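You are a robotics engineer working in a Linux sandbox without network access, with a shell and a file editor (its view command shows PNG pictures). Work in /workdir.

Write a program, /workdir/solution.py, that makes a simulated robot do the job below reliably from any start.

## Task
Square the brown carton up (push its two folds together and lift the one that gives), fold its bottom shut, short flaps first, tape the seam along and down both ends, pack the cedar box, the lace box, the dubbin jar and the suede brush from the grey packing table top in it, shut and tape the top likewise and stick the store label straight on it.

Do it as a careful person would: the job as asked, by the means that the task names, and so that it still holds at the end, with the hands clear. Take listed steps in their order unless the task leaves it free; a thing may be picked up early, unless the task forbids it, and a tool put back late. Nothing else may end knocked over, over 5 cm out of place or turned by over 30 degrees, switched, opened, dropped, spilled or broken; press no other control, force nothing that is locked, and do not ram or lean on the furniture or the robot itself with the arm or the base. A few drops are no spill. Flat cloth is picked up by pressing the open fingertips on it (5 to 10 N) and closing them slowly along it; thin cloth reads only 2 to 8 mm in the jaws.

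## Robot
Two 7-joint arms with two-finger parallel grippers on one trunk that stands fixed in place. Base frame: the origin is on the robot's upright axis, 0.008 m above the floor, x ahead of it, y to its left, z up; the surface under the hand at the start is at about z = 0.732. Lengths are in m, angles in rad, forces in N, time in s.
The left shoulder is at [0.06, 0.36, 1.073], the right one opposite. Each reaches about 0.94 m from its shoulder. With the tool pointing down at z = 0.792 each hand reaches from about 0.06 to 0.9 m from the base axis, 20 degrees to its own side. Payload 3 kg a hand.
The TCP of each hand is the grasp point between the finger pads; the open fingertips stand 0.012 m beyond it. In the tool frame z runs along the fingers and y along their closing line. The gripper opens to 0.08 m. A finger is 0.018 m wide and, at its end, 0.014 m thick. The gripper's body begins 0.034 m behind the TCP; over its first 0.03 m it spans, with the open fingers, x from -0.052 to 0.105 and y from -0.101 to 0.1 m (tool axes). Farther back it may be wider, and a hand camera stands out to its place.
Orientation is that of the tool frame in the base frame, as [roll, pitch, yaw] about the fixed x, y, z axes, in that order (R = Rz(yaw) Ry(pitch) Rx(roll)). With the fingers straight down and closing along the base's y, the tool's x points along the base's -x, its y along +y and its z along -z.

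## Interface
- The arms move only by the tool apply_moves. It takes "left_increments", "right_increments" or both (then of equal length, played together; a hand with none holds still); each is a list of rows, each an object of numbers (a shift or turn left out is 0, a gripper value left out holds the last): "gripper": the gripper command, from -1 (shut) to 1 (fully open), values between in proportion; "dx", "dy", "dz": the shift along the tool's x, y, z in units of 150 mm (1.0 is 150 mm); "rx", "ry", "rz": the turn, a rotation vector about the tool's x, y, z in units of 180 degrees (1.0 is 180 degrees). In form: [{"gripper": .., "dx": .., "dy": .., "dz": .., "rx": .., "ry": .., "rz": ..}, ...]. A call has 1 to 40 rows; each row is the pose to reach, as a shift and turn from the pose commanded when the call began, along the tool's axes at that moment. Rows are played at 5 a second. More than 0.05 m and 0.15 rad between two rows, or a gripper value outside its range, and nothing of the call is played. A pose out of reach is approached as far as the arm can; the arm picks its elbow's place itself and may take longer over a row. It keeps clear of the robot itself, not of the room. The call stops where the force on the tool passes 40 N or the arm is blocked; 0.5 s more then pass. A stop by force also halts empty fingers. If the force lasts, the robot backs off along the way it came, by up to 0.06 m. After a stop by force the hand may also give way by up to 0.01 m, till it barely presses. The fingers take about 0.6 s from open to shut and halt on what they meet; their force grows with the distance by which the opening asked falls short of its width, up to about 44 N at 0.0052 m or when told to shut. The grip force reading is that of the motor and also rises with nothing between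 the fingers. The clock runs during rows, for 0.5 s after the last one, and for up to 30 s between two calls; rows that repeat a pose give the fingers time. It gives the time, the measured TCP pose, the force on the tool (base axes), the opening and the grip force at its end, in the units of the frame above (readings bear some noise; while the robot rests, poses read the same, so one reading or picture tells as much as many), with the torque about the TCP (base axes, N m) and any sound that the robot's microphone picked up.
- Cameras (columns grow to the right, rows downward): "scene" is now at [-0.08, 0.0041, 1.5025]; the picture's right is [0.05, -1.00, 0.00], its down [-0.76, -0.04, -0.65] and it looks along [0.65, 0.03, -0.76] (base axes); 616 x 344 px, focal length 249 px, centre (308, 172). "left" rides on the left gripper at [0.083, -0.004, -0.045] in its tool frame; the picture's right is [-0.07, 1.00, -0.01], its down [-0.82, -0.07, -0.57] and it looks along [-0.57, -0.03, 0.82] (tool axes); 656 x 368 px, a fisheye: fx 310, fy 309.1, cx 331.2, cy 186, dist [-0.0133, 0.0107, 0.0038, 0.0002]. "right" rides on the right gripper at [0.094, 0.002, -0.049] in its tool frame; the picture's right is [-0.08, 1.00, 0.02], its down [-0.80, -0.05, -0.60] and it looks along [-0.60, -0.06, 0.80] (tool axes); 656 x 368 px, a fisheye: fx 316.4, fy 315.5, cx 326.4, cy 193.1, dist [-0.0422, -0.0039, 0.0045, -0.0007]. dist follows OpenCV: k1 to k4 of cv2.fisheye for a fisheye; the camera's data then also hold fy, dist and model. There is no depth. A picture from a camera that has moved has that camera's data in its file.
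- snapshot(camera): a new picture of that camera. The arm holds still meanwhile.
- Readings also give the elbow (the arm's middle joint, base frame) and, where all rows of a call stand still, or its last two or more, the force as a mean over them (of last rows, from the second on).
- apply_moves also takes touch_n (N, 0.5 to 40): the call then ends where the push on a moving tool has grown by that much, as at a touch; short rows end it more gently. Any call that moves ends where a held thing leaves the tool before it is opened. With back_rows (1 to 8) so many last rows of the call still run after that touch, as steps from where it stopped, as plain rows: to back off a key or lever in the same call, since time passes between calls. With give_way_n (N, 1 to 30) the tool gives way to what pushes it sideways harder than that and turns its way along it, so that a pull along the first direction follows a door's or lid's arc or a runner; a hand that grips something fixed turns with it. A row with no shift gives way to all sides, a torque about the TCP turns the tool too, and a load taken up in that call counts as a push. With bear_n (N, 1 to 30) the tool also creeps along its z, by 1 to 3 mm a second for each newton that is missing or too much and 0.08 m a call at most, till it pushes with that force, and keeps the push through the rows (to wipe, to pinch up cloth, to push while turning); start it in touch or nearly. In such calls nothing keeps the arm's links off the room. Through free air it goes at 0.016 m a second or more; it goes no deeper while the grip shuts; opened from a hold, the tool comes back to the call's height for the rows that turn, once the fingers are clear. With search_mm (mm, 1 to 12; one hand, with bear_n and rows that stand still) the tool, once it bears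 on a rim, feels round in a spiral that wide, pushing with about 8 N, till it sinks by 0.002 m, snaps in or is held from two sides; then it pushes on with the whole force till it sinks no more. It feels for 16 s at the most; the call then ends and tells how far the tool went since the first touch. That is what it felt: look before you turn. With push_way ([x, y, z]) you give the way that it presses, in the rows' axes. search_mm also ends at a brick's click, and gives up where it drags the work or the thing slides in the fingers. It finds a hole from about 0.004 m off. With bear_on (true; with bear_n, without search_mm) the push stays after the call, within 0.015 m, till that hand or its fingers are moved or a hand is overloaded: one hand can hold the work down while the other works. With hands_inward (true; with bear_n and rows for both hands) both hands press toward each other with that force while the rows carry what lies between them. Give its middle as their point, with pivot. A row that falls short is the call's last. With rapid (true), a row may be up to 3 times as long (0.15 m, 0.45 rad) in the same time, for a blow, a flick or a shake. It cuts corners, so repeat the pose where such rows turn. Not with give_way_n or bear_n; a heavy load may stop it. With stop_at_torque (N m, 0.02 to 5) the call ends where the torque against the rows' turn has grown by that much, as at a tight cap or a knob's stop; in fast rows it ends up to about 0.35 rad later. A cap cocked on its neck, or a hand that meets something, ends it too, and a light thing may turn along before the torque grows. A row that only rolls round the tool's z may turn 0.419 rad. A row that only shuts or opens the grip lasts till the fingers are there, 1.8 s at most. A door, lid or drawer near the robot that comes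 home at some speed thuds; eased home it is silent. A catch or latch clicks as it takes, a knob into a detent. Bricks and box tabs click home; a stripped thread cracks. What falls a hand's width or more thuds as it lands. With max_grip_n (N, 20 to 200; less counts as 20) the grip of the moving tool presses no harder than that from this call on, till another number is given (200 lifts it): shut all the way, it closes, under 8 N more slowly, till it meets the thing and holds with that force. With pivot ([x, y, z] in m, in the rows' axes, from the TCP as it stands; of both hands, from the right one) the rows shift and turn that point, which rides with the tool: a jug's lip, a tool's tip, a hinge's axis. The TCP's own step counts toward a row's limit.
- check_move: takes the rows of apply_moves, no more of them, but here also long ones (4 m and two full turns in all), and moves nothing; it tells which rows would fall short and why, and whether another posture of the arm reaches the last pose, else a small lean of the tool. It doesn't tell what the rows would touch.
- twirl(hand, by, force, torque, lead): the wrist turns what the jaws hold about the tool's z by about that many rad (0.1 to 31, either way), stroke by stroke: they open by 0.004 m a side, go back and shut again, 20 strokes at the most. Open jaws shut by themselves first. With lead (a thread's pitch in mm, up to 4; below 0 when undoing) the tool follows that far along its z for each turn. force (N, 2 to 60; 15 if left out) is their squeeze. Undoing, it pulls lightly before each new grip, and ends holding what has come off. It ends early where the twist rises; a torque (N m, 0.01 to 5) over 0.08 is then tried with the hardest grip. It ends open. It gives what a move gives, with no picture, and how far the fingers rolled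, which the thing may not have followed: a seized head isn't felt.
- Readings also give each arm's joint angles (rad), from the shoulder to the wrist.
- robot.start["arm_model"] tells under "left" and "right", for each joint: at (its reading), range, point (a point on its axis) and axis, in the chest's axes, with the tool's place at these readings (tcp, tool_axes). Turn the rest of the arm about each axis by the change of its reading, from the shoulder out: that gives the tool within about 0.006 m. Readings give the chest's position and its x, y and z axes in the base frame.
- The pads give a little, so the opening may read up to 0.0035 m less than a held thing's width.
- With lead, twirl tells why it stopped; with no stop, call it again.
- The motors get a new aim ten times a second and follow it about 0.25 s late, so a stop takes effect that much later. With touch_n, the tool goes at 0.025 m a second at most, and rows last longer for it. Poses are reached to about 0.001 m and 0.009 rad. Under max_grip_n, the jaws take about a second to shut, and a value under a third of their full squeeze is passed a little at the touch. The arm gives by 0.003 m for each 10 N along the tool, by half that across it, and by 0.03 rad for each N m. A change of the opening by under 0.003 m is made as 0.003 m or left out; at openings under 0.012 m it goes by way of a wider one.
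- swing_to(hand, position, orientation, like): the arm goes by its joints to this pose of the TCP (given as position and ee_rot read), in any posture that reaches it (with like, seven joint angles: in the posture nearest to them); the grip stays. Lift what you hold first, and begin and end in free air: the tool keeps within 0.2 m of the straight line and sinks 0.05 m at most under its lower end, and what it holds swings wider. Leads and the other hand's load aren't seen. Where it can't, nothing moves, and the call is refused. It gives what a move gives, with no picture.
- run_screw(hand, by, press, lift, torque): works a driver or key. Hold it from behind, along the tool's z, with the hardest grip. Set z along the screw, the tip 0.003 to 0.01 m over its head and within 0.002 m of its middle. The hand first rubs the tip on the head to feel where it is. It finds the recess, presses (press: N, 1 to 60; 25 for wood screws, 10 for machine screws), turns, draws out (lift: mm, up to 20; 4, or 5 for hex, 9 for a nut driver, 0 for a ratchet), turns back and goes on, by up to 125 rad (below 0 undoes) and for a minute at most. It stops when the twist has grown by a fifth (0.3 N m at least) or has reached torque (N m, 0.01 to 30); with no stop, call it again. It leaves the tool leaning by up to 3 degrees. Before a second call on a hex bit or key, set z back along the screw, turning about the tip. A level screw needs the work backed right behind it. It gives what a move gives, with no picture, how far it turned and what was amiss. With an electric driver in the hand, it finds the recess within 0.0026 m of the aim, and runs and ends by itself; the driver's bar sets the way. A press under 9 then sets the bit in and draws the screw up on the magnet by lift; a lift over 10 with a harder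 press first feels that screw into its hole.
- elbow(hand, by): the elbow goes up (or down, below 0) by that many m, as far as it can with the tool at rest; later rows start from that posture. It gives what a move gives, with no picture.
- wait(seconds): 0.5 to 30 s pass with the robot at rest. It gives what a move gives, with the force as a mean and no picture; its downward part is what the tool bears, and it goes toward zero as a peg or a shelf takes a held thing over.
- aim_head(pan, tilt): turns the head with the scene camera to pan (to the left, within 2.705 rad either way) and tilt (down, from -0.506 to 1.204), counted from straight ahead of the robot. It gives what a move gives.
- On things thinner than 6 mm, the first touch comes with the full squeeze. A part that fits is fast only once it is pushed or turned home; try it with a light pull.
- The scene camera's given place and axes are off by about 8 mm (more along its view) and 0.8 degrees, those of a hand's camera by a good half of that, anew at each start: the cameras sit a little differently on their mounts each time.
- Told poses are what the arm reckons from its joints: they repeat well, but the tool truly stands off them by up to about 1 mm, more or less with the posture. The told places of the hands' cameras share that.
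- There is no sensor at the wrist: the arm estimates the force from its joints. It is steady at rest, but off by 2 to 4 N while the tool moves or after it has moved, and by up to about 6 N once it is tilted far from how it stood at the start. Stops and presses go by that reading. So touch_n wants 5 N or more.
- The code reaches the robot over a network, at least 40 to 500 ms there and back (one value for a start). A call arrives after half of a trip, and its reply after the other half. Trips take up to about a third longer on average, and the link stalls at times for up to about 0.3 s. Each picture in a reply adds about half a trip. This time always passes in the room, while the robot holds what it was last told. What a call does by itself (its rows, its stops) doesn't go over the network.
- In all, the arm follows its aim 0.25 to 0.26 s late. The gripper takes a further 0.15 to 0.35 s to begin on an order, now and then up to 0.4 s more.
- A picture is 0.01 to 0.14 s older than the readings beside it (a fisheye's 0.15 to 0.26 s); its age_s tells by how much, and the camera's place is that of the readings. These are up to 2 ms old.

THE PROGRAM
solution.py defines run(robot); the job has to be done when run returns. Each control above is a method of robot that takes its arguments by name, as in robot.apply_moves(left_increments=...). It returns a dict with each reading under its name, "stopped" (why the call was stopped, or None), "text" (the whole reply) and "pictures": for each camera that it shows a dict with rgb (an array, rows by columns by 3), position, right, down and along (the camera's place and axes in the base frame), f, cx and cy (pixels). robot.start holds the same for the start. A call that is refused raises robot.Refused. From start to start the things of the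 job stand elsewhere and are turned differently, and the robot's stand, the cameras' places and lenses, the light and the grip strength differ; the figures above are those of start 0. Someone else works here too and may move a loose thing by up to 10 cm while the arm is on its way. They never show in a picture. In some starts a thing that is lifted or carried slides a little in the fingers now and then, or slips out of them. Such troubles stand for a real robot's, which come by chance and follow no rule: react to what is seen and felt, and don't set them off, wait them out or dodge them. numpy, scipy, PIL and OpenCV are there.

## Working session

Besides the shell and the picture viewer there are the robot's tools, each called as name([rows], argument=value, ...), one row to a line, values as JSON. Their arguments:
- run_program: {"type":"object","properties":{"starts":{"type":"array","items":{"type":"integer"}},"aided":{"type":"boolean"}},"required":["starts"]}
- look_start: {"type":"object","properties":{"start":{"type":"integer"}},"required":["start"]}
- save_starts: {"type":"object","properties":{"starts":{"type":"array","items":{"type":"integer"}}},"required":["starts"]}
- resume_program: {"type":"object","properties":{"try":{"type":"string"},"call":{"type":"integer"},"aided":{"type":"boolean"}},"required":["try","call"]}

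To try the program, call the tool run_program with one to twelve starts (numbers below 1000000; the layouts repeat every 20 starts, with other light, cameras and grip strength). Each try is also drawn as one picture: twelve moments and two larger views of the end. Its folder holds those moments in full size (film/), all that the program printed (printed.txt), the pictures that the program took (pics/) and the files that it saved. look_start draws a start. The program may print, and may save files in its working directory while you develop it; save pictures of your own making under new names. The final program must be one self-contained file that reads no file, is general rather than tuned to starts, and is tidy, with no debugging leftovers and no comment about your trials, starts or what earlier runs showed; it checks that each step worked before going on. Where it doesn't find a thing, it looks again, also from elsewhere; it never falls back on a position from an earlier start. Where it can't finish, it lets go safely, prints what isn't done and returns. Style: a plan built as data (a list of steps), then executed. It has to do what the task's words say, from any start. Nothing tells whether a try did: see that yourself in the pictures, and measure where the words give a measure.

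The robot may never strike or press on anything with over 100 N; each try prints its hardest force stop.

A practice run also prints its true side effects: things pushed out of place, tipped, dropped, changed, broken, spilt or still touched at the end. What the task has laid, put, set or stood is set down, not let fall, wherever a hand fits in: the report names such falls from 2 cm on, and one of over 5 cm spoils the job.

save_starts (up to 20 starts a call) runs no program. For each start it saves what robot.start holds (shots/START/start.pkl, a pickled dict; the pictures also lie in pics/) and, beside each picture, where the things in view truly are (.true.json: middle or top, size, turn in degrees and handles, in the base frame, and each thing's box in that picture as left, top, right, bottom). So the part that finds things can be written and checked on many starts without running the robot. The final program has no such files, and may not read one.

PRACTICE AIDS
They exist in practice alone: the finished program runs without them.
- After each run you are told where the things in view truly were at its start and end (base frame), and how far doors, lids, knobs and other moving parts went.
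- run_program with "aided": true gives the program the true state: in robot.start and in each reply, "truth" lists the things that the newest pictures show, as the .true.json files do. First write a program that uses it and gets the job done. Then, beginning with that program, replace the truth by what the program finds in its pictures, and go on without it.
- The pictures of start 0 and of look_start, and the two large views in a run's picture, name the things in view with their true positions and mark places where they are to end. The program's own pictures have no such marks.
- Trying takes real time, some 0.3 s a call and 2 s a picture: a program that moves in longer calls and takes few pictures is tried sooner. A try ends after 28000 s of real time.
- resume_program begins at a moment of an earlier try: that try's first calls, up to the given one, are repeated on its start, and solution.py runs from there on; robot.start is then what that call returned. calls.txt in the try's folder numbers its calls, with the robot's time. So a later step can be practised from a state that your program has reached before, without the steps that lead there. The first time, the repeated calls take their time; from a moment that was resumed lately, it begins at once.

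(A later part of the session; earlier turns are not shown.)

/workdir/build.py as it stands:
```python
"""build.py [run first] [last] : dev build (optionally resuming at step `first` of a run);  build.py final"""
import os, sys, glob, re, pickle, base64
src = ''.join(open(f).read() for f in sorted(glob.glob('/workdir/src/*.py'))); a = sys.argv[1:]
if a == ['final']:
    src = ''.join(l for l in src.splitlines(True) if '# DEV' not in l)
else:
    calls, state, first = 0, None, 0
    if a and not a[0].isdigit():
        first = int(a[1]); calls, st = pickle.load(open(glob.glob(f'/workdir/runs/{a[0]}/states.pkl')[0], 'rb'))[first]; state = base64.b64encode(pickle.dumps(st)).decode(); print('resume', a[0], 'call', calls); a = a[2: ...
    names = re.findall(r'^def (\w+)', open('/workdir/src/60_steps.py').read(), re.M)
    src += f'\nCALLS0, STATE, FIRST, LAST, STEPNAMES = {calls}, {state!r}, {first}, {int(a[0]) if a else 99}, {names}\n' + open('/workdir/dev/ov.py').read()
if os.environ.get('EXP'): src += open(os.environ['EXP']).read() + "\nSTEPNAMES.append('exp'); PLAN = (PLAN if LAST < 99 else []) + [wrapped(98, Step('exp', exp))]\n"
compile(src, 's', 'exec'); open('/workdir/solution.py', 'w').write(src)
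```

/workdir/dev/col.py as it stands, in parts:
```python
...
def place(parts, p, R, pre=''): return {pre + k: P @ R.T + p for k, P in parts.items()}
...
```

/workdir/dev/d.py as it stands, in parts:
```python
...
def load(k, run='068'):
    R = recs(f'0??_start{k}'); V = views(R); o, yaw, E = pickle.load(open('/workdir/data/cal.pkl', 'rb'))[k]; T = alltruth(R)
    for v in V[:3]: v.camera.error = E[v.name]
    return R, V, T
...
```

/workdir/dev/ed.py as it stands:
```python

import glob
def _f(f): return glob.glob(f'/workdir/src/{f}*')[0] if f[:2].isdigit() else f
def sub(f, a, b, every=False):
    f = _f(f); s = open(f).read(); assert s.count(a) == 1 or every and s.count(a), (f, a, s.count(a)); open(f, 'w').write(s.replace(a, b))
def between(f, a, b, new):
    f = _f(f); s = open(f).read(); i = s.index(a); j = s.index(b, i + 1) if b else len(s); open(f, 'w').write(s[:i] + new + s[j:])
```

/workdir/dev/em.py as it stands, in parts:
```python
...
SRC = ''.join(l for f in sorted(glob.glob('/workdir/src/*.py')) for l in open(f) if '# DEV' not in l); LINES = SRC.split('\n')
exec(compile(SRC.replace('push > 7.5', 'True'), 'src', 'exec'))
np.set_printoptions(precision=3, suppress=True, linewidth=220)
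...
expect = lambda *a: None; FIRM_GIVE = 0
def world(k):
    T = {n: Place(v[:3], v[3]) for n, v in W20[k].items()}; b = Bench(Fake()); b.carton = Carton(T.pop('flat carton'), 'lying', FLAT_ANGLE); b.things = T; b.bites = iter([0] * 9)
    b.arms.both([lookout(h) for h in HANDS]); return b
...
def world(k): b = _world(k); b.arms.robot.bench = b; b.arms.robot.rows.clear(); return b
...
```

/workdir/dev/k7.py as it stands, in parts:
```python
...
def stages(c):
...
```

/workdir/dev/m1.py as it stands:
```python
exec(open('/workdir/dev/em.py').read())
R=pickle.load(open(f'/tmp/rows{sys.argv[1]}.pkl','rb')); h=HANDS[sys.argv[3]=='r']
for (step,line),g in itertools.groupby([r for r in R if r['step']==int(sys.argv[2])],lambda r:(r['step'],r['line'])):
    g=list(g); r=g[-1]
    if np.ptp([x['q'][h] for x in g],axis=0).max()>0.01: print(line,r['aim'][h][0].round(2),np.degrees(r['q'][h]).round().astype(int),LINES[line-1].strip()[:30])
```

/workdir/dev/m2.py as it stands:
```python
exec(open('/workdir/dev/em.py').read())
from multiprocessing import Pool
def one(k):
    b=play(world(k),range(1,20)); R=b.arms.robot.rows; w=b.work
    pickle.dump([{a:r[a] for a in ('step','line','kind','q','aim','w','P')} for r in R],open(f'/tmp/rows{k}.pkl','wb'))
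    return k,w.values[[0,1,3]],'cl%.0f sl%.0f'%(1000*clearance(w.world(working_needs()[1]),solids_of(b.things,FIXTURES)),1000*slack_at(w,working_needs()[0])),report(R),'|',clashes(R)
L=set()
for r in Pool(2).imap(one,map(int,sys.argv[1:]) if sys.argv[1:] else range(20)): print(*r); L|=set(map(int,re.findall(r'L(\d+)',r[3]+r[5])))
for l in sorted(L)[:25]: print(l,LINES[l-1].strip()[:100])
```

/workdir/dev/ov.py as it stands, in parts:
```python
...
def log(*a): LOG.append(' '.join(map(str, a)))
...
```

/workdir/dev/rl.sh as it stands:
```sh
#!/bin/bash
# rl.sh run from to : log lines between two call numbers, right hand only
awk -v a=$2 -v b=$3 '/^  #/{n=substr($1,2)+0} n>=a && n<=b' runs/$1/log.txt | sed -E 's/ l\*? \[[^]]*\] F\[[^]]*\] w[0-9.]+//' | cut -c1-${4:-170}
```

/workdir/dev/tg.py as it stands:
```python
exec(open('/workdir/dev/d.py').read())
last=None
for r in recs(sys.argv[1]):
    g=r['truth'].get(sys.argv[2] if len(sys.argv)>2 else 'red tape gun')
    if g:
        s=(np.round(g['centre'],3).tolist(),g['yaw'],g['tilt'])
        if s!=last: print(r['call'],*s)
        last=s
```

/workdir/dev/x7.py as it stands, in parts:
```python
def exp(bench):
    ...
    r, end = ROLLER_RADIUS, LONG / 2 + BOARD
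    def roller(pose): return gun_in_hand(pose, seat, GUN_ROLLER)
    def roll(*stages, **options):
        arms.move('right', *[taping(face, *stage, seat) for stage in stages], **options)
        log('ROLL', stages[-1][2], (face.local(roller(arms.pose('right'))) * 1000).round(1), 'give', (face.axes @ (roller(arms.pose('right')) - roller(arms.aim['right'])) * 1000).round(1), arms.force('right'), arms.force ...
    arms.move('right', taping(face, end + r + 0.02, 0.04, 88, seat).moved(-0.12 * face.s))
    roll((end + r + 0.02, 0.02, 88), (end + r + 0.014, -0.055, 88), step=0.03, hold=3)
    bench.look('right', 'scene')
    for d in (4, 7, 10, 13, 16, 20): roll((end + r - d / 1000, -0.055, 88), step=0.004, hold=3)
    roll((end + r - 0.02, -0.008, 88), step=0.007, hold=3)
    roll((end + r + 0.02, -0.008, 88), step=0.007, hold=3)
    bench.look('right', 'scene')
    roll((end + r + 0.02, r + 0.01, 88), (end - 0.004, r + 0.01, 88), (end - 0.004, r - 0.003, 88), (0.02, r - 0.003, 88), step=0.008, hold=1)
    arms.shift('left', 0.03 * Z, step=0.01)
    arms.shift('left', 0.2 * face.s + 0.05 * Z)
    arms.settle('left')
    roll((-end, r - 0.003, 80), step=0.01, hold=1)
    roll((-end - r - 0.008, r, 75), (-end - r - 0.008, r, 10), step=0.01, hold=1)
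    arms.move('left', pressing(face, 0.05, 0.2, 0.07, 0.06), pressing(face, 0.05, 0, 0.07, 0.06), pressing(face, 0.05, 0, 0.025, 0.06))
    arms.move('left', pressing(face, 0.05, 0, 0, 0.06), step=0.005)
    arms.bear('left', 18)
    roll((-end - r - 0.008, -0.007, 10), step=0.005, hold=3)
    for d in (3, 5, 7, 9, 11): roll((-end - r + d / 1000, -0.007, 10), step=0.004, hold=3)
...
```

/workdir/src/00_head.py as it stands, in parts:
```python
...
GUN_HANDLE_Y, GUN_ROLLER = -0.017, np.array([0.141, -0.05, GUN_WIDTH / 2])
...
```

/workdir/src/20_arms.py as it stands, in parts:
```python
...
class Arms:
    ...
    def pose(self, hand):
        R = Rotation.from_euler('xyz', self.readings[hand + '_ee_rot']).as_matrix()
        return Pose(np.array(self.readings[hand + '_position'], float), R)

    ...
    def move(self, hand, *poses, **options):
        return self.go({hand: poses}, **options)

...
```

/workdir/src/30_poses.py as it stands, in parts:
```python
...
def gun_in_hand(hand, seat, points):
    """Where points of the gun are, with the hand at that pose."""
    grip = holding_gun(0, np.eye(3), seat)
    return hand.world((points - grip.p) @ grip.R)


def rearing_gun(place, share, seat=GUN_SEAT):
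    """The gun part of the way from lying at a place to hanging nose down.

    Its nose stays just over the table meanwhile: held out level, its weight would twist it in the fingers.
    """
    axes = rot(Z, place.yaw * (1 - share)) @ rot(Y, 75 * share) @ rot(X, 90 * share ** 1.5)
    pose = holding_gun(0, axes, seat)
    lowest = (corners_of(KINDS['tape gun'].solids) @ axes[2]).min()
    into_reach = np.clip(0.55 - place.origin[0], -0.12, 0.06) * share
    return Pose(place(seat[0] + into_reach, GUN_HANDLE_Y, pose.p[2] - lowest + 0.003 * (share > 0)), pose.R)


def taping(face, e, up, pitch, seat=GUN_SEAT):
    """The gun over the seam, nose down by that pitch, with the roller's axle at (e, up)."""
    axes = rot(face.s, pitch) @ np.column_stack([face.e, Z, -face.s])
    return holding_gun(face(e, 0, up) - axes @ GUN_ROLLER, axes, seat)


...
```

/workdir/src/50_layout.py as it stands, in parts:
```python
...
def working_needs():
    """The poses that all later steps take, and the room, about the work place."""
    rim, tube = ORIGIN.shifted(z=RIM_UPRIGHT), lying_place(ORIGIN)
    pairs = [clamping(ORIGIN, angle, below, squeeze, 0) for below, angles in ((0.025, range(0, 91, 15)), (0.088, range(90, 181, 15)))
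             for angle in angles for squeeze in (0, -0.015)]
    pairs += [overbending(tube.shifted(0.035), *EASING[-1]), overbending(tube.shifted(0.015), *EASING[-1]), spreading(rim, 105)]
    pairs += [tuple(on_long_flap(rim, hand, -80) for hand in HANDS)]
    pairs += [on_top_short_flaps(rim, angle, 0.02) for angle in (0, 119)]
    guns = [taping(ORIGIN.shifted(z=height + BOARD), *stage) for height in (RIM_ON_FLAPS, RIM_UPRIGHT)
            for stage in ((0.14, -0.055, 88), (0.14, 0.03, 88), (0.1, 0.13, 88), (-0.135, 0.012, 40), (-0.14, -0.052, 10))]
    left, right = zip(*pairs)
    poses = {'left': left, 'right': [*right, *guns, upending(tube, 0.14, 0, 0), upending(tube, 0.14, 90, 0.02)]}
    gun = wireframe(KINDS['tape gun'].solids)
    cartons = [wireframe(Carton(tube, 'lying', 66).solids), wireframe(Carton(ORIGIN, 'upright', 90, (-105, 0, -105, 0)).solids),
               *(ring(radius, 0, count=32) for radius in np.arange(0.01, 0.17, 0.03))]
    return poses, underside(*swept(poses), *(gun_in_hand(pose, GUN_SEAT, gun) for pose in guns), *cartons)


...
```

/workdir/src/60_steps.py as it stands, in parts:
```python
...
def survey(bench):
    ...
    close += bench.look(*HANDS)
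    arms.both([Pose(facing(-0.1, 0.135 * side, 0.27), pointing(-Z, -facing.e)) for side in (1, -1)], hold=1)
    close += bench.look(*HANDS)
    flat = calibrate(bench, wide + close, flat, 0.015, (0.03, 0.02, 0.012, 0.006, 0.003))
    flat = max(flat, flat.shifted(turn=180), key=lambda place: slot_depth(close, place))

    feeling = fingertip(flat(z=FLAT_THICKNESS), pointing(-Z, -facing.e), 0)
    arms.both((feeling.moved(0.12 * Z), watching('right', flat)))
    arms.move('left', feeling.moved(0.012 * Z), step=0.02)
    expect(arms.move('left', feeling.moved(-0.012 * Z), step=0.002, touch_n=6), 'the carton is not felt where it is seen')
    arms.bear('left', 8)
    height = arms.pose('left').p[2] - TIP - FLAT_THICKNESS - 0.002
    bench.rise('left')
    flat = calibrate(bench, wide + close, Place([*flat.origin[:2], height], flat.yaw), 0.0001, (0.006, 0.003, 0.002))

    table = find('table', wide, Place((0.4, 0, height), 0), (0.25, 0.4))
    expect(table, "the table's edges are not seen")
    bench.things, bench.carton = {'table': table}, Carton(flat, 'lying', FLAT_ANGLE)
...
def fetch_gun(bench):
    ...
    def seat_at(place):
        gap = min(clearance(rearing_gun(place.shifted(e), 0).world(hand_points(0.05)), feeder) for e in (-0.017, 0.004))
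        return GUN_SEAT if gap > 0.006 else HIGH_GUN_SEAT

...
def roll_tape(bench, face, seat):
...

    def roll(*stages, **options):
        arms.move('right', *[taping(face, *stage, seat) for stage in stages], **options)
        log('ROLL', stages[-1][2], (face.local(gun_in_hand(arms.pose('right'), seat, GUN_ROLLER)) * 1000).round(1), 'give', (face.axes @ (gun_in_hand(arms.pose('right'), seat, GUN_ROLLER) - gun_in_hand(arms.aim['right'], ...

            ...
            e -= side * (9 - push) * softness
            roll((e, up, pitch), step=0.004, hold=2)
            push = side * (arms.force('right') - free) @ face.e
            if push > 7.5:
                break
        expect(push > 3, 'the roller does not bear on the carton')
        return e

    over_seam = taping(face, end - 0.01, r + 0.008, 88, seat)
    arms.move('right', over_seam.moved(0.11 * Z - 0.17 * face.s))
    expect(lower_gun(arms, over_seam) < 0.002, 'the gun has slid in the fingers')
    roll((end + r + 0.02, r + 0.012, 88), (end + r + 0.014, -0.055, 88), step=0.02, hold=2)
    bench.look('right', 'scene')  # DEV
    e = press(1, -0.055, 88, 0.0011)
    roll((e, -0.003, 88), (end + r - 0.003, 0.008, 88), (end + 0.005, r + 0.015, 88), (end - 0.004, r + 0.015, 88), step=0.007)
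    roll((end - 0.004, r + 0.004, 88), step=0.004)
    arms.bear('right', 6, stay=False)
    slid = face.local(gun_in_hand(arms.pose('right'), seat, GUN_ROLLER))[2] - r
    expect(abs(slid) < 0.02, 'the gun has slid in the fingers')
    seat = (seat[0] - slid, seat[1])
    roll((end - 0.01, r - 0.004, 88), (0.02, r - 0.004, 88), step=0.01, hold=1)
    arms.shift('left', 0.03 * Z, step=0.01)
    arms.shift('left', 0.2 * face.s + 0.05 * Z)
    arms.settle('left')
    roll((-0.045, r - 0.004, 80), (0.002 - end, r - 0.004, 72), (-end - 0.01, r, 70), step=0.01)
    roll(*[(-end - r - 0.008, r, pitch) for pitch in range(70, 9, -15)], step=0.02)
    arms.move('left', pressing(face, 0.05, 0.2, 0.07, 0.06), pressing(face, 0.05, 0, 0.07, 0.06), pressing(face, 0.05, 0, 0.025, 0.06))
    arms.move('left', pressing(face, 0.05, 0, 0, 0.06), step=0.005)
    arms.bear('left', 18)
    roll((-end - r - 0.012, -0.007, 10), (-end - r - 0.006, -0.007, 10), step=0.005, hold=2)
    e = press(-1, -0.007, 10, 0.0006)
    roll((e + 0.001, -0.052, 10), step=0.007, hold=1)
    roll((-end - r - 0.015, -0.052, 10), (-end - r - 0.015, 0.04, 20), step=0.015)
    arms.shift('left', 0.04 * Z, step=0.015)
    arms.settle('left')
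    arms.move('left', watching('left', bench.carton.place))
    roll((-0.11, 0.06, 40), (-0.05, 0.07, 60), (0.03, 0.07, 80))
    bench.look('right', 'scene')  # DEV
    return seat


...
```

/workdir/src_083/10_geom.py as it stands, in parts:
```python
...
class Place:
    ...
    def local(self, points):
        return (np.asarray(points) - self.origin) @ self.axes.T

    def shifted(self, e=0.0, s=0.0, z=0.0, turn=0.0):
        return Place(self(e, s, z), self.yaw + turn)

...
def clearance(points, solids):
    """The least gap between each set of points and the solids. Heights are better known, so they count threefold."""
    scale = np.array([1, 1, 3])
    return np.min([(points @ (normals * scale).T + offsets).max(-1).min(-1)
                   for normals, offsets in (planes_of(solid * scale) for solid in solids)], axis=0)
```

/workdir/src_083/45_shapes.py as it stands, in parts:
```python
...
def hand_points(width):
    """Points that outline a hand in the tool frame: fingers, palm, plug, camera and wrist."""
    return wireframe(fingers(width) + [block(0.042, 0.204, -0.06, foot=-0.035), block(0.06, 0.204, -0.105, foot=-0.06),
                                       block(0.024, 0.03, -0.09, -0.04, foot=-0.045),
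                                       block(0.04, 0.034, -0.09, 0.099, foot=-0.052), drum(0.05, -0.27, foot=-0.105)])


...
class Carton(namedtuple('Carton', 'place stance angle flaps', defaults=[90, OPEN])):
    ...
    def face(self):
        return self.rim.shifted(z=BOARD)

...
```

```bash
cd /workdir && python3 dev/tg.py 086_start103; grep -B2 -E '^FAIL' runs/086_start103/log.txt | cut -c1-200; awk '/^STEP 8/{c++} c==3' runs/086_start103/log.txt | sed -n '14,200p' | sed -E 's/ l\*? \[[^]]*\] (F\[[^]]*\]) w[0-9.]+/ \1/' | grep -v ' r \[' | cut -c1-140
```

```text
149 [0.643, -0.103, 0.774] 24.0 0
157 [0.605, -0.131, 0.774] 15.0 0
195 [0.691, 0.173, 1.014] 51.0 93
218 [0.563, 0.171, 1.14] 15.0 93
219 [0.562, 0.171, 1.14] 15.0 93
224 [0.643, -0.104, 0.781] 23.0 3
225 [0.643, -0.105, 0.781] 23.0 3
251 [0.646, -0.105, 0.774] 24.0 0
265 [0.693, 0.175, 1.013] -21.0 89
266 [0.693, 0.174, 1.013] -21.0 89
290 [0.56, 0.173, 1.139] 3.0 90
  #155 t295 L1556 l [0.449 0.169 0.937] F[-3  0 17] w33.5 r* [ 0.626 -0.129  0.786] F[ 2 -1  1] w21.8 
  #156 t297 L1558 l [0.449 0.169 0.937] F[-3  0 18] w33.5 r* [ 0.6   -0.14   0.864] F[ 1 -1  0] w0.0 stopped in row 8 (right hand): the held thing left the tool; the commanded pose is now the measured
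FAIL Slipped('the right hand is empty') [1954, 1655, 1558, 347, 334, 381]
--
  #222 t436 L1575 l [0.508 0.399 1.075] F[ 1 -2  1] w80.0 r* [ 0.603 -0.14   0.843] F[ 2 -1 -1] w21.8 
  #223 t439 L1575 l [0.508 0.399 1.075] F[ 1 -1  0] w80.0 r* [ 0.623 -0.132  0.786] F[0 1 0] w21.8 stopped in row 7 (right hand): the force on the tool passed its limit at 40 N (the readings are from 
FAIL Blocked('stopped in row 7 (right hand): the force on the tool passed its limit at 40 N (the readings are from after the stop); the commanded pose is now the measured one') [1954, 1657, 1575, 347,
  #253 t500 L1341 F[-3  0 19] r* [ 0.611 -0.139  0.787] F[1 0 3] w49.9 
  #254 t502 L1342 F[-3 -1 17] r* [ 0.61  -0.139  0.787] F[2 0 2] w21.8 
  #255 t504 L1554 F[-2 -1 17] r* [ 0.61  -0.139  0.787] F[2 0 2] w26.9 
  #256 t506 L1555 F[-2 -1 17] r* [ 0.63  -0.131  0.787] F[ 0 -1  1] w26.9 
  #257 t508 L1556 F[-2 -1 17] r* [ 0.63  -0.131  0.787] F[0 0 1] w21.8 
  #258 t517 L1558 F[-4 -1 19] r* [ 0.544 -0.167  0.932] F[ 4  2 -3] w21.8 
  #259 t519 L1558 F[-4  0 20] r* [ 0.538 -0.17   0.932] F[ 3  2 -4] w21.8 
  #260 t520 L1656 F[-4  0 18] r* [ 0.538 -0.17   1.032] F[ 2  2 -5] w21.8 
  #261 t522 L1604 F[-3 -2 19] r* [ 0.641 -0.009  1.226] F[ 3  2 -5] w21.8 
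  #262 t524 L1564 F[-2 -1 16] r* [0.638 0.161 1.225] F[ 2  2 -4] w21.8 
  #263 t529 L1565 F[-4 -1 19] r* [0.638 0.162 1.115] F[ 4  3 -3] w21.8 
  #264 t532 L1606 F[-4 -1 19] r* [0.675 0.162 1.04 ] F[ 3  2 -4] w21.8 
ROLL 88 [139.5  -0.3 -55.3] give [-0.5 -0.3 -0.3] -0.029
GUN in hand [-0.028  0.018  0.012] tilt 89
  #267 t535 L1608 F[-4 -1 19] r* [0.653 0.16  1.041] F[ 9  2 -3] w22.2 
ROLL 88 [123.   -2.3 -55.5] give [ 6.9 -2.3 -0.5] -0.029
  #268 t536 L1608 F[-4 -1 19] r* [0.65 0.16 1.04] F[10  2 -3] w22.2 
ROLL 88 [120.2  -2.9 -56. ] give [ 7.2 -2.9 -1. ] -0.029
  #269 t537 L1608 F[-4 -1 19] r* [0.648 0.16  1.04 ] F[10  1 -3] w22.6 
ROLL 88 [118.2  -2.7 -56.5] give [ 7.8 -2.7 -1.5] -0.029
  #270 t541 L1609 F[-3 -1 18] r* [0.644 0.162 1.122] F[ 5  1 -3] w21.8  heard: rip
ROLL 88 [109.   -0.2  26.5] give [-0.5 -0.2 -1. ] -0.029
  #271 t543 L1610 F[-3 -1 19] r* [0.644 0.162 1.111] F[ 3  2 -3] w21.8 
ROLL 88 [108.7  -0.1  15.5] give [-0.8 -0.1 -1. ] -0.029
  #272 t545 L1611 F[-3 -1 19] r* [0.644 0.162 1.107] F[3 2 4] w21.8  heard: rip
  #273 t548 L1615 F[-2 -1 18] r* [0.556 0.16  1.107] F[ 7  2 10] w21.8  heard: rip, rip
ROLL 88 [20.7  0.2 12.6] give [0.7 0.2 4.1] -0.0275
  #276 t556 L1619 F[ 1 -1  0] r* [0.359 0.155 1.105] F[ 4  3 -4] w21.8  heard: rip, rip, rip, rip
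ROLL 70 [-122.9   -1.4   11. ] give [ 0.6 -1.4 -1.5] -0.0275
  #277 t559 L1620 F[1 0 0] r* [0.214 0.153 0.997] F[ 4  1 -1] w21.8 
ROLL 10 [-134.1   -0.7    9.8] give [-0.1 -0.7 -2.7] -0.0275
  #281 t570 L1624 F[-6  0 18] r* [0.217 0.152 0.978] F[ 1  1 -3] w21.8 
ROLL 10 [-131.4   -0.4   -7.5] give [ 0.6 -0.4 -0.5] -0.0275
  #282 t572 L1625 F[ 0 -2 18] r* [0.225 0.153 0.977] F[-5  1 -3] w22.6  heard: rip
ROLL 10 [-124.4    0.9  -10.8] give [-3.8  0.9 -3.8] -0.0275
  #283 t573 L1625 F[ 0 -1 18] r* [0.226 0.153 0.977] F[-5  2 -3] w22.6  heard: rip
ROLL 10 [-122.6    1.4  -10.9] give [-3.6  1.4 -3.9] -0.0275
  #284 t574 L1625 F[ 0 -2 18] r* [0.228 0.153 0.978] F[-5  2 -3] w23.0 
ROLL 10 [-121.3    1.5  -10.1] give [-3.8  1.5 -3.1] -0.0275
  #285 t576 L1626 F[ 0 -1 18] r* [0.23  0.152 0.932] F[-2  2 -2] w23.4  heard: rip
ROLL 10 [-118.7    0.2  -55.4] give [-2.3  0.2 -3.4] -0.0275
  #286 t579 L1627 F[ 0  0 18] r* [0.221 0.153 1.052] F[ 3  2 -4] w23.4 
ROLL 20 [-140.1   -0.4   40. ] give [ 0.9 -0.4  0. ] -0.0275
  #289 t586 L1631 F[1 0 0] r* [0.541 0.16  1.166] F[ 4  1 -4] w23.0  heard: snap
ROLL 80 [30.   0.1 69.5] give [ 0.   0.1 -0.5] -0.0275
GUN in hand [-0.03   0.014  0.013] tilt 90
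  #292 t590 L1564 F[1 0 0] r* [ 0.54  -0.169  1.04 ] F[ 3  2 -3] w22.6 
  #293 t596 L1565 F[ 1 -1  0] r* [ 0.54 -0.17  0.93] F[ 3  1 -2] w22.6 
  #294 t604 L1575 F[ 0 -1  0] r* [ 0.608 -0.141  0.851] F[ 1 -1 -1] w21.8 
  #295 t606 L1575 F[0 0 0] r* [ 0.627 -0.133  0.794] F[ 1 -1 -3] w21.8 
  #296 t608 L1576 F[ 1 -1  0] r* [ 0.629 -0.132  0.787] F[ 2  0 -1] w21.8 
  #297 t610 L1577 F[1 0 0] r* [ 0.628 -0.132  0.786] F[2 0 0] w49.9 
  #298 t611 L1579 F[1 0 0] r* [ 0.619 -0.136  0.786] F[3 0 0] w49.9 
  #299 t613 L1580 F[1 0 0] r* [ 0.619 -0.136  1.035] F[1 0 0] w49.9 
  #300 t616 L1658 F[2 0 0] r* [ 0.508 -0.058  1.075] F[3 0 0] w80.0 
CARTON on flaps [0.509 0.172] 1.2 86.8 [90 90 90 90] agr 0.79 | true [0.508 0.169 0.871] yaw 1.0 tilt 90 bbf=90 bw=93 fbf=90 lbf=90 lw=87 rb
  #304 t620 L1659 F[0 0 0] r* [0.375 0.108 1.004] F[ 2 -1 -1] w80.0 
TAPE [0.42 0.46 0.58 0.62 0.66 0.56 0.73 0.96 0.92 0.96 0.95 0.99 0.93 1.02 1.05 1.   1.01]
TAPE [0.7  0.74 0.69 0.71]
TAPE [0.67 0.68 0.7  0.68]
```

```bash
cd /workdir && dev/rl.sh 086_start103 184 225 150 | grep -v ' r \['
```

```text
  #184 t338 L1342 r* [ 0.564 -0.159  0.778] F[2 0 3] w21.8 
  #185 t339 L1554 r* [ 0.565 -0.159  0.778] F[2 0 2] w26.9 
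  #186 t341 L1555 r* [ 0.585 -0.154  0.777] F[0 0 1] w26.9 
  #187 t343 L1556 r* [ 0.584 -0.153  0.777] F[ 1 -1  1] w21.8 
  #188 t352 L1558 r* [ 0.532 -0.168  0.932] F[ 3  1 -4] w21.8 
  #189 t354 L1558 r* [ 0.528 -0.169  0.932] F[ 4  2 -4] w21.8 
  #190 t355 L1656 r* [ 0.528 -0.169  1.032] F[ 3  2 -4] w21.8 
  #191 t358 L1604 r* [ 0.64  -0.002  1.226] F[ 2  1 -4] w21.8 
  #192 t359 L1564 r* [0.637 0.168 1.226] F[ 4  2 -5] w21.8 
  #193 t365 L1565 r* [0.636 0.168 1.116] F[ 3  1 -2] w21.8 
  #194 t367 L1606 r* [0.673 0.168 1.041] F[ 3  2 -4] w21.8 
ROLL 88 [139.5   0.  -54.6] give [-0.5  0.   0.4] -0.029
GUN in hand [-0.028  0.017  0.004] tilt 93
  #197 t370 L1608 r* [0.651 0.167 1.041] F[ 8  3 -4] w22.6 
ROLL 88 [120.6  -1.9 -54.9] give [ 4.5 -1.9  0.1] -0.029
  #198 t372 L1608 r* [0.647 0.166 1.041] F[ 9  3 -4] w22.6 
ROLL 88 [117.1  -2.1 -54.8] give [ 5.  -2.1  0.2] -0.029
  #199 t373 L1608 r* [0.645 0.167 1.041] F[ 9  2 -3] w23.0 
ROLL 88 [115.   -1.6 -54.8] give [ 6.1 -1.6  0.2] -0.029
  #200 t377 L1609 r* [0.642 0.167 1.123] F[ 4  2 -3] w21.8  heard: rip
ROLL 88 [108.1  -1.2  27.8] give [-1.4 -1.2  0.3] -0.029
  #201 t378 L1610 r* [0.642 0.168 1.113] F[ 4  2 -2] w21.8 
ROLL 88 [107.8  -0.8  17.3] give [-1.7 -0.8  0.8] -0.029
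  #202 t380 L1611 r* [0.643 0.168 1.107] F[4 1 4] w21.8  heard: rip
  #203 t383 L1615 r* [0.554 0.166 1.108] F[ 5  2 11] w21.8  heard: rip, rip
ROLL 88 [21.   0.4 12.8] give [1.  0.4 4.3] -0.0285
  #206 t391 L1619 r* [0.356 0.161 1.107] F[ 3  2 -4] w21.8  heard: rip, rip, rip, rip
ROLL 70 [-124.3   -0.7   12.1] give [-0.8 -0.7 -0.4] -0.0285
  #207 t394 L1620 r* [0.211 0.159 0.998] F[ 3  1 -2] w21.8 
ROLL 10 [-134.9    0.8   10.8] give [-0.9  0.8 -1.7] -0.0285
  #211 t405 L1624 r* [0.213 0.159 0.979] F[ 2  2 -5] w21.8 
ROLL 10 [-133.    -0.8   -7.7] give [-1.  -0.8 -0.7] -0.0285
  #212 t407 L1625 r* [0.221 0.159 0.979] F[-6  2 -4] w22.2  heard: rip
ROLL 10 [-125.5    0.5  -10.3] give [-4.9  0.5 -3.3] -0.0285
  #213 t409 L1626 r* [0.222 0.159 0.934] F[-4  2 -2] w22.2  heard: rip
ROLL 10 [-124.5    0.5  -54.5] give [-4.9  0.5 -2.5] -0.0285
  #214 t412 L1627 r* [0.218 0.159 1.053] F[ 4  2 -4] w22.2 
ROLL 20 [-140.9    0.    40.3] give [0.1 0.  0.3] -0.0285
  #217 t419 L1631 r* [0.54  0.165 1.167] F[ 2  2 -3] w21.8  heard: snap
ROLL 80 [31.6 -0.3 69.6] give [ 1.6 -0.3 -0.4] -0.0285
GUN in hand [-0.03   0.017  0.005] tilt 93
  #220 t422 L1564 r* [ 0.539 -0.169  1.041] F[ 2  1 -3] w21.8 
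  #221 t428 L1565 r* [ 0.539 -0.168  0.931] F[3 1 0] w21.8 
  #222 t436 L1575 r* [ 0.603 -0.14   0.843] F[ 2 -1 -1] w21.8 
  #223 t439 L1575 r* [ 0.623 -0.132  0.786] F[0 1 0] w21.8 stopped in row 7 (right hand): the force on the tool passed its limit at 40 N (the readings
FAIL Blocked('stopped in row 7 (right hand): the force on the tool passed its limit at 40 N (the readings are from after the stop); the commanded pose
GUN in hand [-0.029  0.017  0.005] tilt 3
```

```bash
cd /workdir && cat > /tmp/e.py <<'E'
exec(open('/workdir/dev/ed.py').read())
between('60', '    def roll(*stages', '    over_seam =', '''    def roller(pose):
        return face.local(gun_in_hand(pose, seat, GUN_ROLLER))

    def roll(*stages, **options):
        """Tells how far the roller is then held back along the seam."""
        arms.move('right', *[taping(face, *stage, seat) for stage in stages], **options)
        log('ROLL', stages[-1][2], (roller(arms.pose('right')) * 1000).round(1), 'give', ((roller(arms.pose('right')) - roller(arms.aim['right'])) * 1000).round(1), round(seat[0], 4))  # DEV
        return roller(arms.pose('right'))[0] - stages[-1][0]

    def press(side, up, pitch, give):
        """Press the roller on an end wall, judging the force by the arm's give (m per N). Tells where the axle is then aimed."""
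        free, e, push = roll((side * (end + r + 0.008), up, pitch), step=0.004, hold=1), side * (end + r), 0
        for _ in range(3):
            e -= side * (8.5 - push) * (give + 0.0002)
            push = side * (roll((e, up, pitch), step=0.004, hold=2) - free) / give
            if push > 7:
                break
        expect(push > 3, 'the roller does not bear on the carton')
        return e

''')
sub('60', "step=0.02, hold=2)\n    bench.look", "step=0.02)\n    bench.look")
sub('60', "slid = face.local(gun_in_hand(arms.pose('right'), seat, GUN_ROLLER))[2] - r", "slid = roller(arms.pose('right'))[2] - r")
sub('60', "for pitch in range(70, 9, -15)]", "for pitch in range(70, 17, -13)]")
sub('60', """    roll((-end - r - 0.012, -0.007, 10), (-end - r - 0.006, -0.007, 10), step=0.005, hold=2)
    e = press(-1, -0.007, 10, 0.0006)
    roll((e + 0.001, -0.052, 10), step=0.007, hold=1)
    roll((-end - r - 0.015, -0.052, 10), (-end - r - 0.015, 0.04, 20), step=0.015)
""", """    roll((-end - r - 0.012, -0.006, 18), step=0.008)
    e = press(-1, -0.006, 18, 0.0005)
    roll((e + 0.001, -0.05, 18), step=0.007, hold=1)
    roll((-end - r - 0.012, -0.05, 18), (-end - r - 0.012, -0.01, 25), (-end - r - 0.012, 0.04, 40), step=0.015)
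""")
sub('60', "roll((-0.11, 0.06, 40), (-0.05, 0.07, 60), (0.03, 0.07, 80))", "roll((-0.08, 0.06, 60), (0.05, 0.07, 80))")
sub('50', "(-0.14, -0.052, 10)", "(-0.138, -0.05, 18)")
sub('60', """        gap = min(clearance(rearing_gun(place.shifted(e), 0).world(hand_points(0.05)), feeder) for e in (-0.017, 0.004))
""", """        gap = min(clearance(rearing_gun(spot.shifted(e), 0).world(hand_points(0.05)), feeder)
                  for spot in (place, bench.gun_place or place) for e in (-0.017, 0.004))
""")
sub('/workdir/dev/em.py', "'push > 7.5'", "'push > 7'")
E
python3 /tmp/e.py && time OMP_NUM_THREADS=1 python3 dev/m2.py 2 17 14 19 4 12;  OMP_NUM_THREADS=1 python3 dev/m1.py 17 8 r | cut -c1-100 | tail -18
```

```text
2 [0.49 0.1  3.  ] cl32 sl32 s8L1337r:J4=4 s17L1337r:J4=4 | 
17 [0.49 0.11 3.  ] cl29 sl43 s11L1700l:J4=5 | 
14 [0.55 0.08 3.  ] cl38 sl42  | 
19 [0.52 0.08 3.  ] cl74 sl30  | 
4 [0.57 0.05 3.  ] cl47 sl28  | 
12 [0.6  0.07 6.  ] cl59 sl20 s8L1556r:J4=8!3 s17L1556r:J4=8!3 | 
1337 arms.move(hand, pose.moved(0.035 * Z))
1556 arms.move('right', *[rearing_gun(place, share, seat) for share in np.linspace(0.1, 1, 10)], step=0.0
1700 bench.rise('left')
1608 [0.63 0.11 1.03] [ 0 38 33 98 93 59 41] e = press(1, -0.055, 88, 0.001
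1609 [0.63 0.11 1.12] [-1 30 35 99 93 59 49] roll((e, -0.003, 88), (end + r
1610 [0.63 0.11 1.11] [-1 31 35 99 93 59 48] roll((end - 0.004, r + 0.004, 
1615 [0.54 0.11 1.1 ] [ -5  18  39 117 104  61  40] roll((end - 0.01, r - 0.004, 8
1619 [0.34 0.1  1.11] [  0 -16  45 149 128  71  21] roll((-0.045, r - 0.004, 80), 
1620 [0.2  0.09 1.02] [  3 -25  64 165 153  76 -40] roll(*[(-end - r - 0.008, r, p
1624 [0.2  0.09 1.  ] [  0 -21  67 165 153  78 -45] roll((-end - r - 0.012, -0.006
1625 [0.22 0.09 1.  ] [ -5 -18  68 163 150  78 -46] e = press(-1, -0.006, 18, 0.00
1626 [0.22 0.09 0.96] [-16   9  72 160 141  71 -68] roll((e + 0.001, -0.05, 18), s
1627 [0.24 0.09 1.1 ] [  7 -35  52 161 143  72  -4] roll((-end - r - 0.012, -0.05,
1631 [0.54 0.11 1.17] [-10  13  45 115 102  60  40] roll((-0.08, 0.06, 60), (0.05,
1562 [ 0.52 -0.22  1.04] [-35   8  26 137  80  93  21] arms.move('right', pose.moved(
1563 [ 0.52 -0.22  0.93] [-33  25  24 134  76  85  10] if not arms.move('right', pose
1573 [ 0.51 -0.22  0.78] [  4  23  11 141 -12  19  20] arms.move('right', *[rearing_g
1574 [ 0.51 -0.22  0.77] [  6  24   9 141 -14  16  21] arms.move('right', rearing_gun
1578 [ 0.5  -0.22  1.03] [  0 -13  17 139   5  54   8] bench.rise('right')
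1656 [ 0.49 -0.12  1.07] [ 14 -12  12 133  14  55 -72] face = bench.see_carton({'flap
1657 [0.36 0.04 1.  ] [ 17  -3  36 133   3  50  35] arms.both([within_reach(hand, 
real	0m16.501s
user	0m31.953s
sys	0m0.110s
```

```bash
cd /workdir && cat > /tmp/e.py <<'E'
exec(open('/workdir/dev/ed.py').read())
sub('30', "into_reach = np.clip(0.55 - place.origin[0], -0.12, 0.06) * share", "into_reach = np.clip(0.55 - place.origin[0], -0.15, 0.06) * share")
E
python3 /tmp/e.py; OMP_NUM_THREADS=1 python3 dev/m2.py 12 18; OMP_NUM_THREADS=1 python3 dev/m1.py 12 8 r | cut -c1-100 | sed -n 3,8p; python3 - <<'E'
import pickle,numpy as np
W=pickle.load(open('/workdir/data/world20.pkl','rb'))
for k in range(20): print(k, np.round(np.array(W[k]['tape gun'])[[0,1,3]],2), np.round(np.array(W[k]['label'])[[0,1,3]],2), np.round(np.array(W[k]['table'])[[0,1,3]],2))
E
```

```text
12 [0.6  0.07 6.  ] cl59 sl20  | 
18 [0.51 0.21 3.  ] cl11 sl1  | 
1337 [ 0.75 -0.27  0.82] [  4  44   4  92  -4  44 -22] arms.move(hand, pose.moved(0.0
1338 [ 0.75 -0.27  0.78] [  4  48   4  90  -4  42 -22] if not arms.move(hand, pose, s
1553 [ 0.77 -0.26  0.78] [  5  51   4  84  -4  44 -21] arms.move('right', rearing_gun
1556 [ 0.64 -0.34  0.93] [-29  41  11 104  69  96  21] arms.move('right', *[rearing_g
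1654 [ 0.64 -0.34  1.03] [-31  29  13 107  72  99  29] arms.shift('right', 0.1 * Z)
1605 [ 0.75 -0.1   1.22] [-11  34  23  76  79  84  70] arms.move('right', over_seam.m
0 [ 0.56 -0.22 -8.59] [  0.5   -0.37 172.93] [ 0.33  0.06 -4.12]
1 [ 0.68 -0.18 -4.9 ] [   0.68   -0.38 -152.29] [0.41 0.09 3.76]
2 [  0.41  -0.32 -22.01] [   0.42   -0.53 -186.84] [  0.24  -0.05 -10.04]
3 [ 0.64 -0.1  25.75] [   0.67   -0.25 -166.51] [ 0.39  0.12 12.3 ]
4 [ 0.55 -0.29  3.13] [  0.49  -0.48 166.37] [ 0.36 -0.   -3.47]
5 [ 0.5  -0.42 13.89] [   0.44   -0.57 -190.49] [  0.32  -0.1  -10.04]
6 [  0.7   -0.15 -33.26] [   0.64   -0.39 -135.99] [0.42 0.07 5.07]
7 [ 0.63 -0.31 35.95] [   0.69   -0.46 -181.01] [ 0.42 -0.02  1.13]
8 [  0.57  -0.19 -13.38] [  0.52  -0.36 169.45] [ 0.38  0.07 -0.84]
9 [  0.52  -0.35 -28.39] [  0.47  -0.53 149.23] [ 0.26 -0.1   0.48]
10 [  0.68  -0.38 -13.53] [  0.57  -0.54 172.53] [ 0.44 -0.08  2.45]
11 [  0.55  -0.21 -16.4 ] [  0.52  -0.37 155.74] [ 0.29  0.06 -0.18]
12 [ 0.78 -0.23 31.42] [   0.86   -0.38 -162.56] [ 0.48 -0.02 12.96]
13 [ 0.51 -0.21 14.52] [   0.64   -0.36 -162.11] [0.29 0.06 7.7 ]
14 [  0.55  -0.37 -43.41] [  0.38  -0.53 151.88] [ 0.34 -0.1  -2.15]
15 [ 0.53 -0.26  6.47] [   0.51   -0.43 -184.92] [ 0.36  0.04 -9.38]
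16 [ 0.64 -0.22 -5.59] [   0.61   -0.45 -133.07] [ 3.800e-01 -1.000e-02  1.164e+01]
17 [ 0.54 -0.2   5.53] [   0.61   -0.4  -140.36] [ 0.29  0.05 10.33]
18 [ 0.62  0.02 -7.53] [   0.73   -0.2  -132.28] [ 0.38  0.2  12.96]
19 [  0.48  -0.36 -12.88] [   0.46   -0.54 -186.49] [  0.3   -0.04 -13.98]
```

```bash
cd /workdir && python3 build.py
```

```text
(no output)
```

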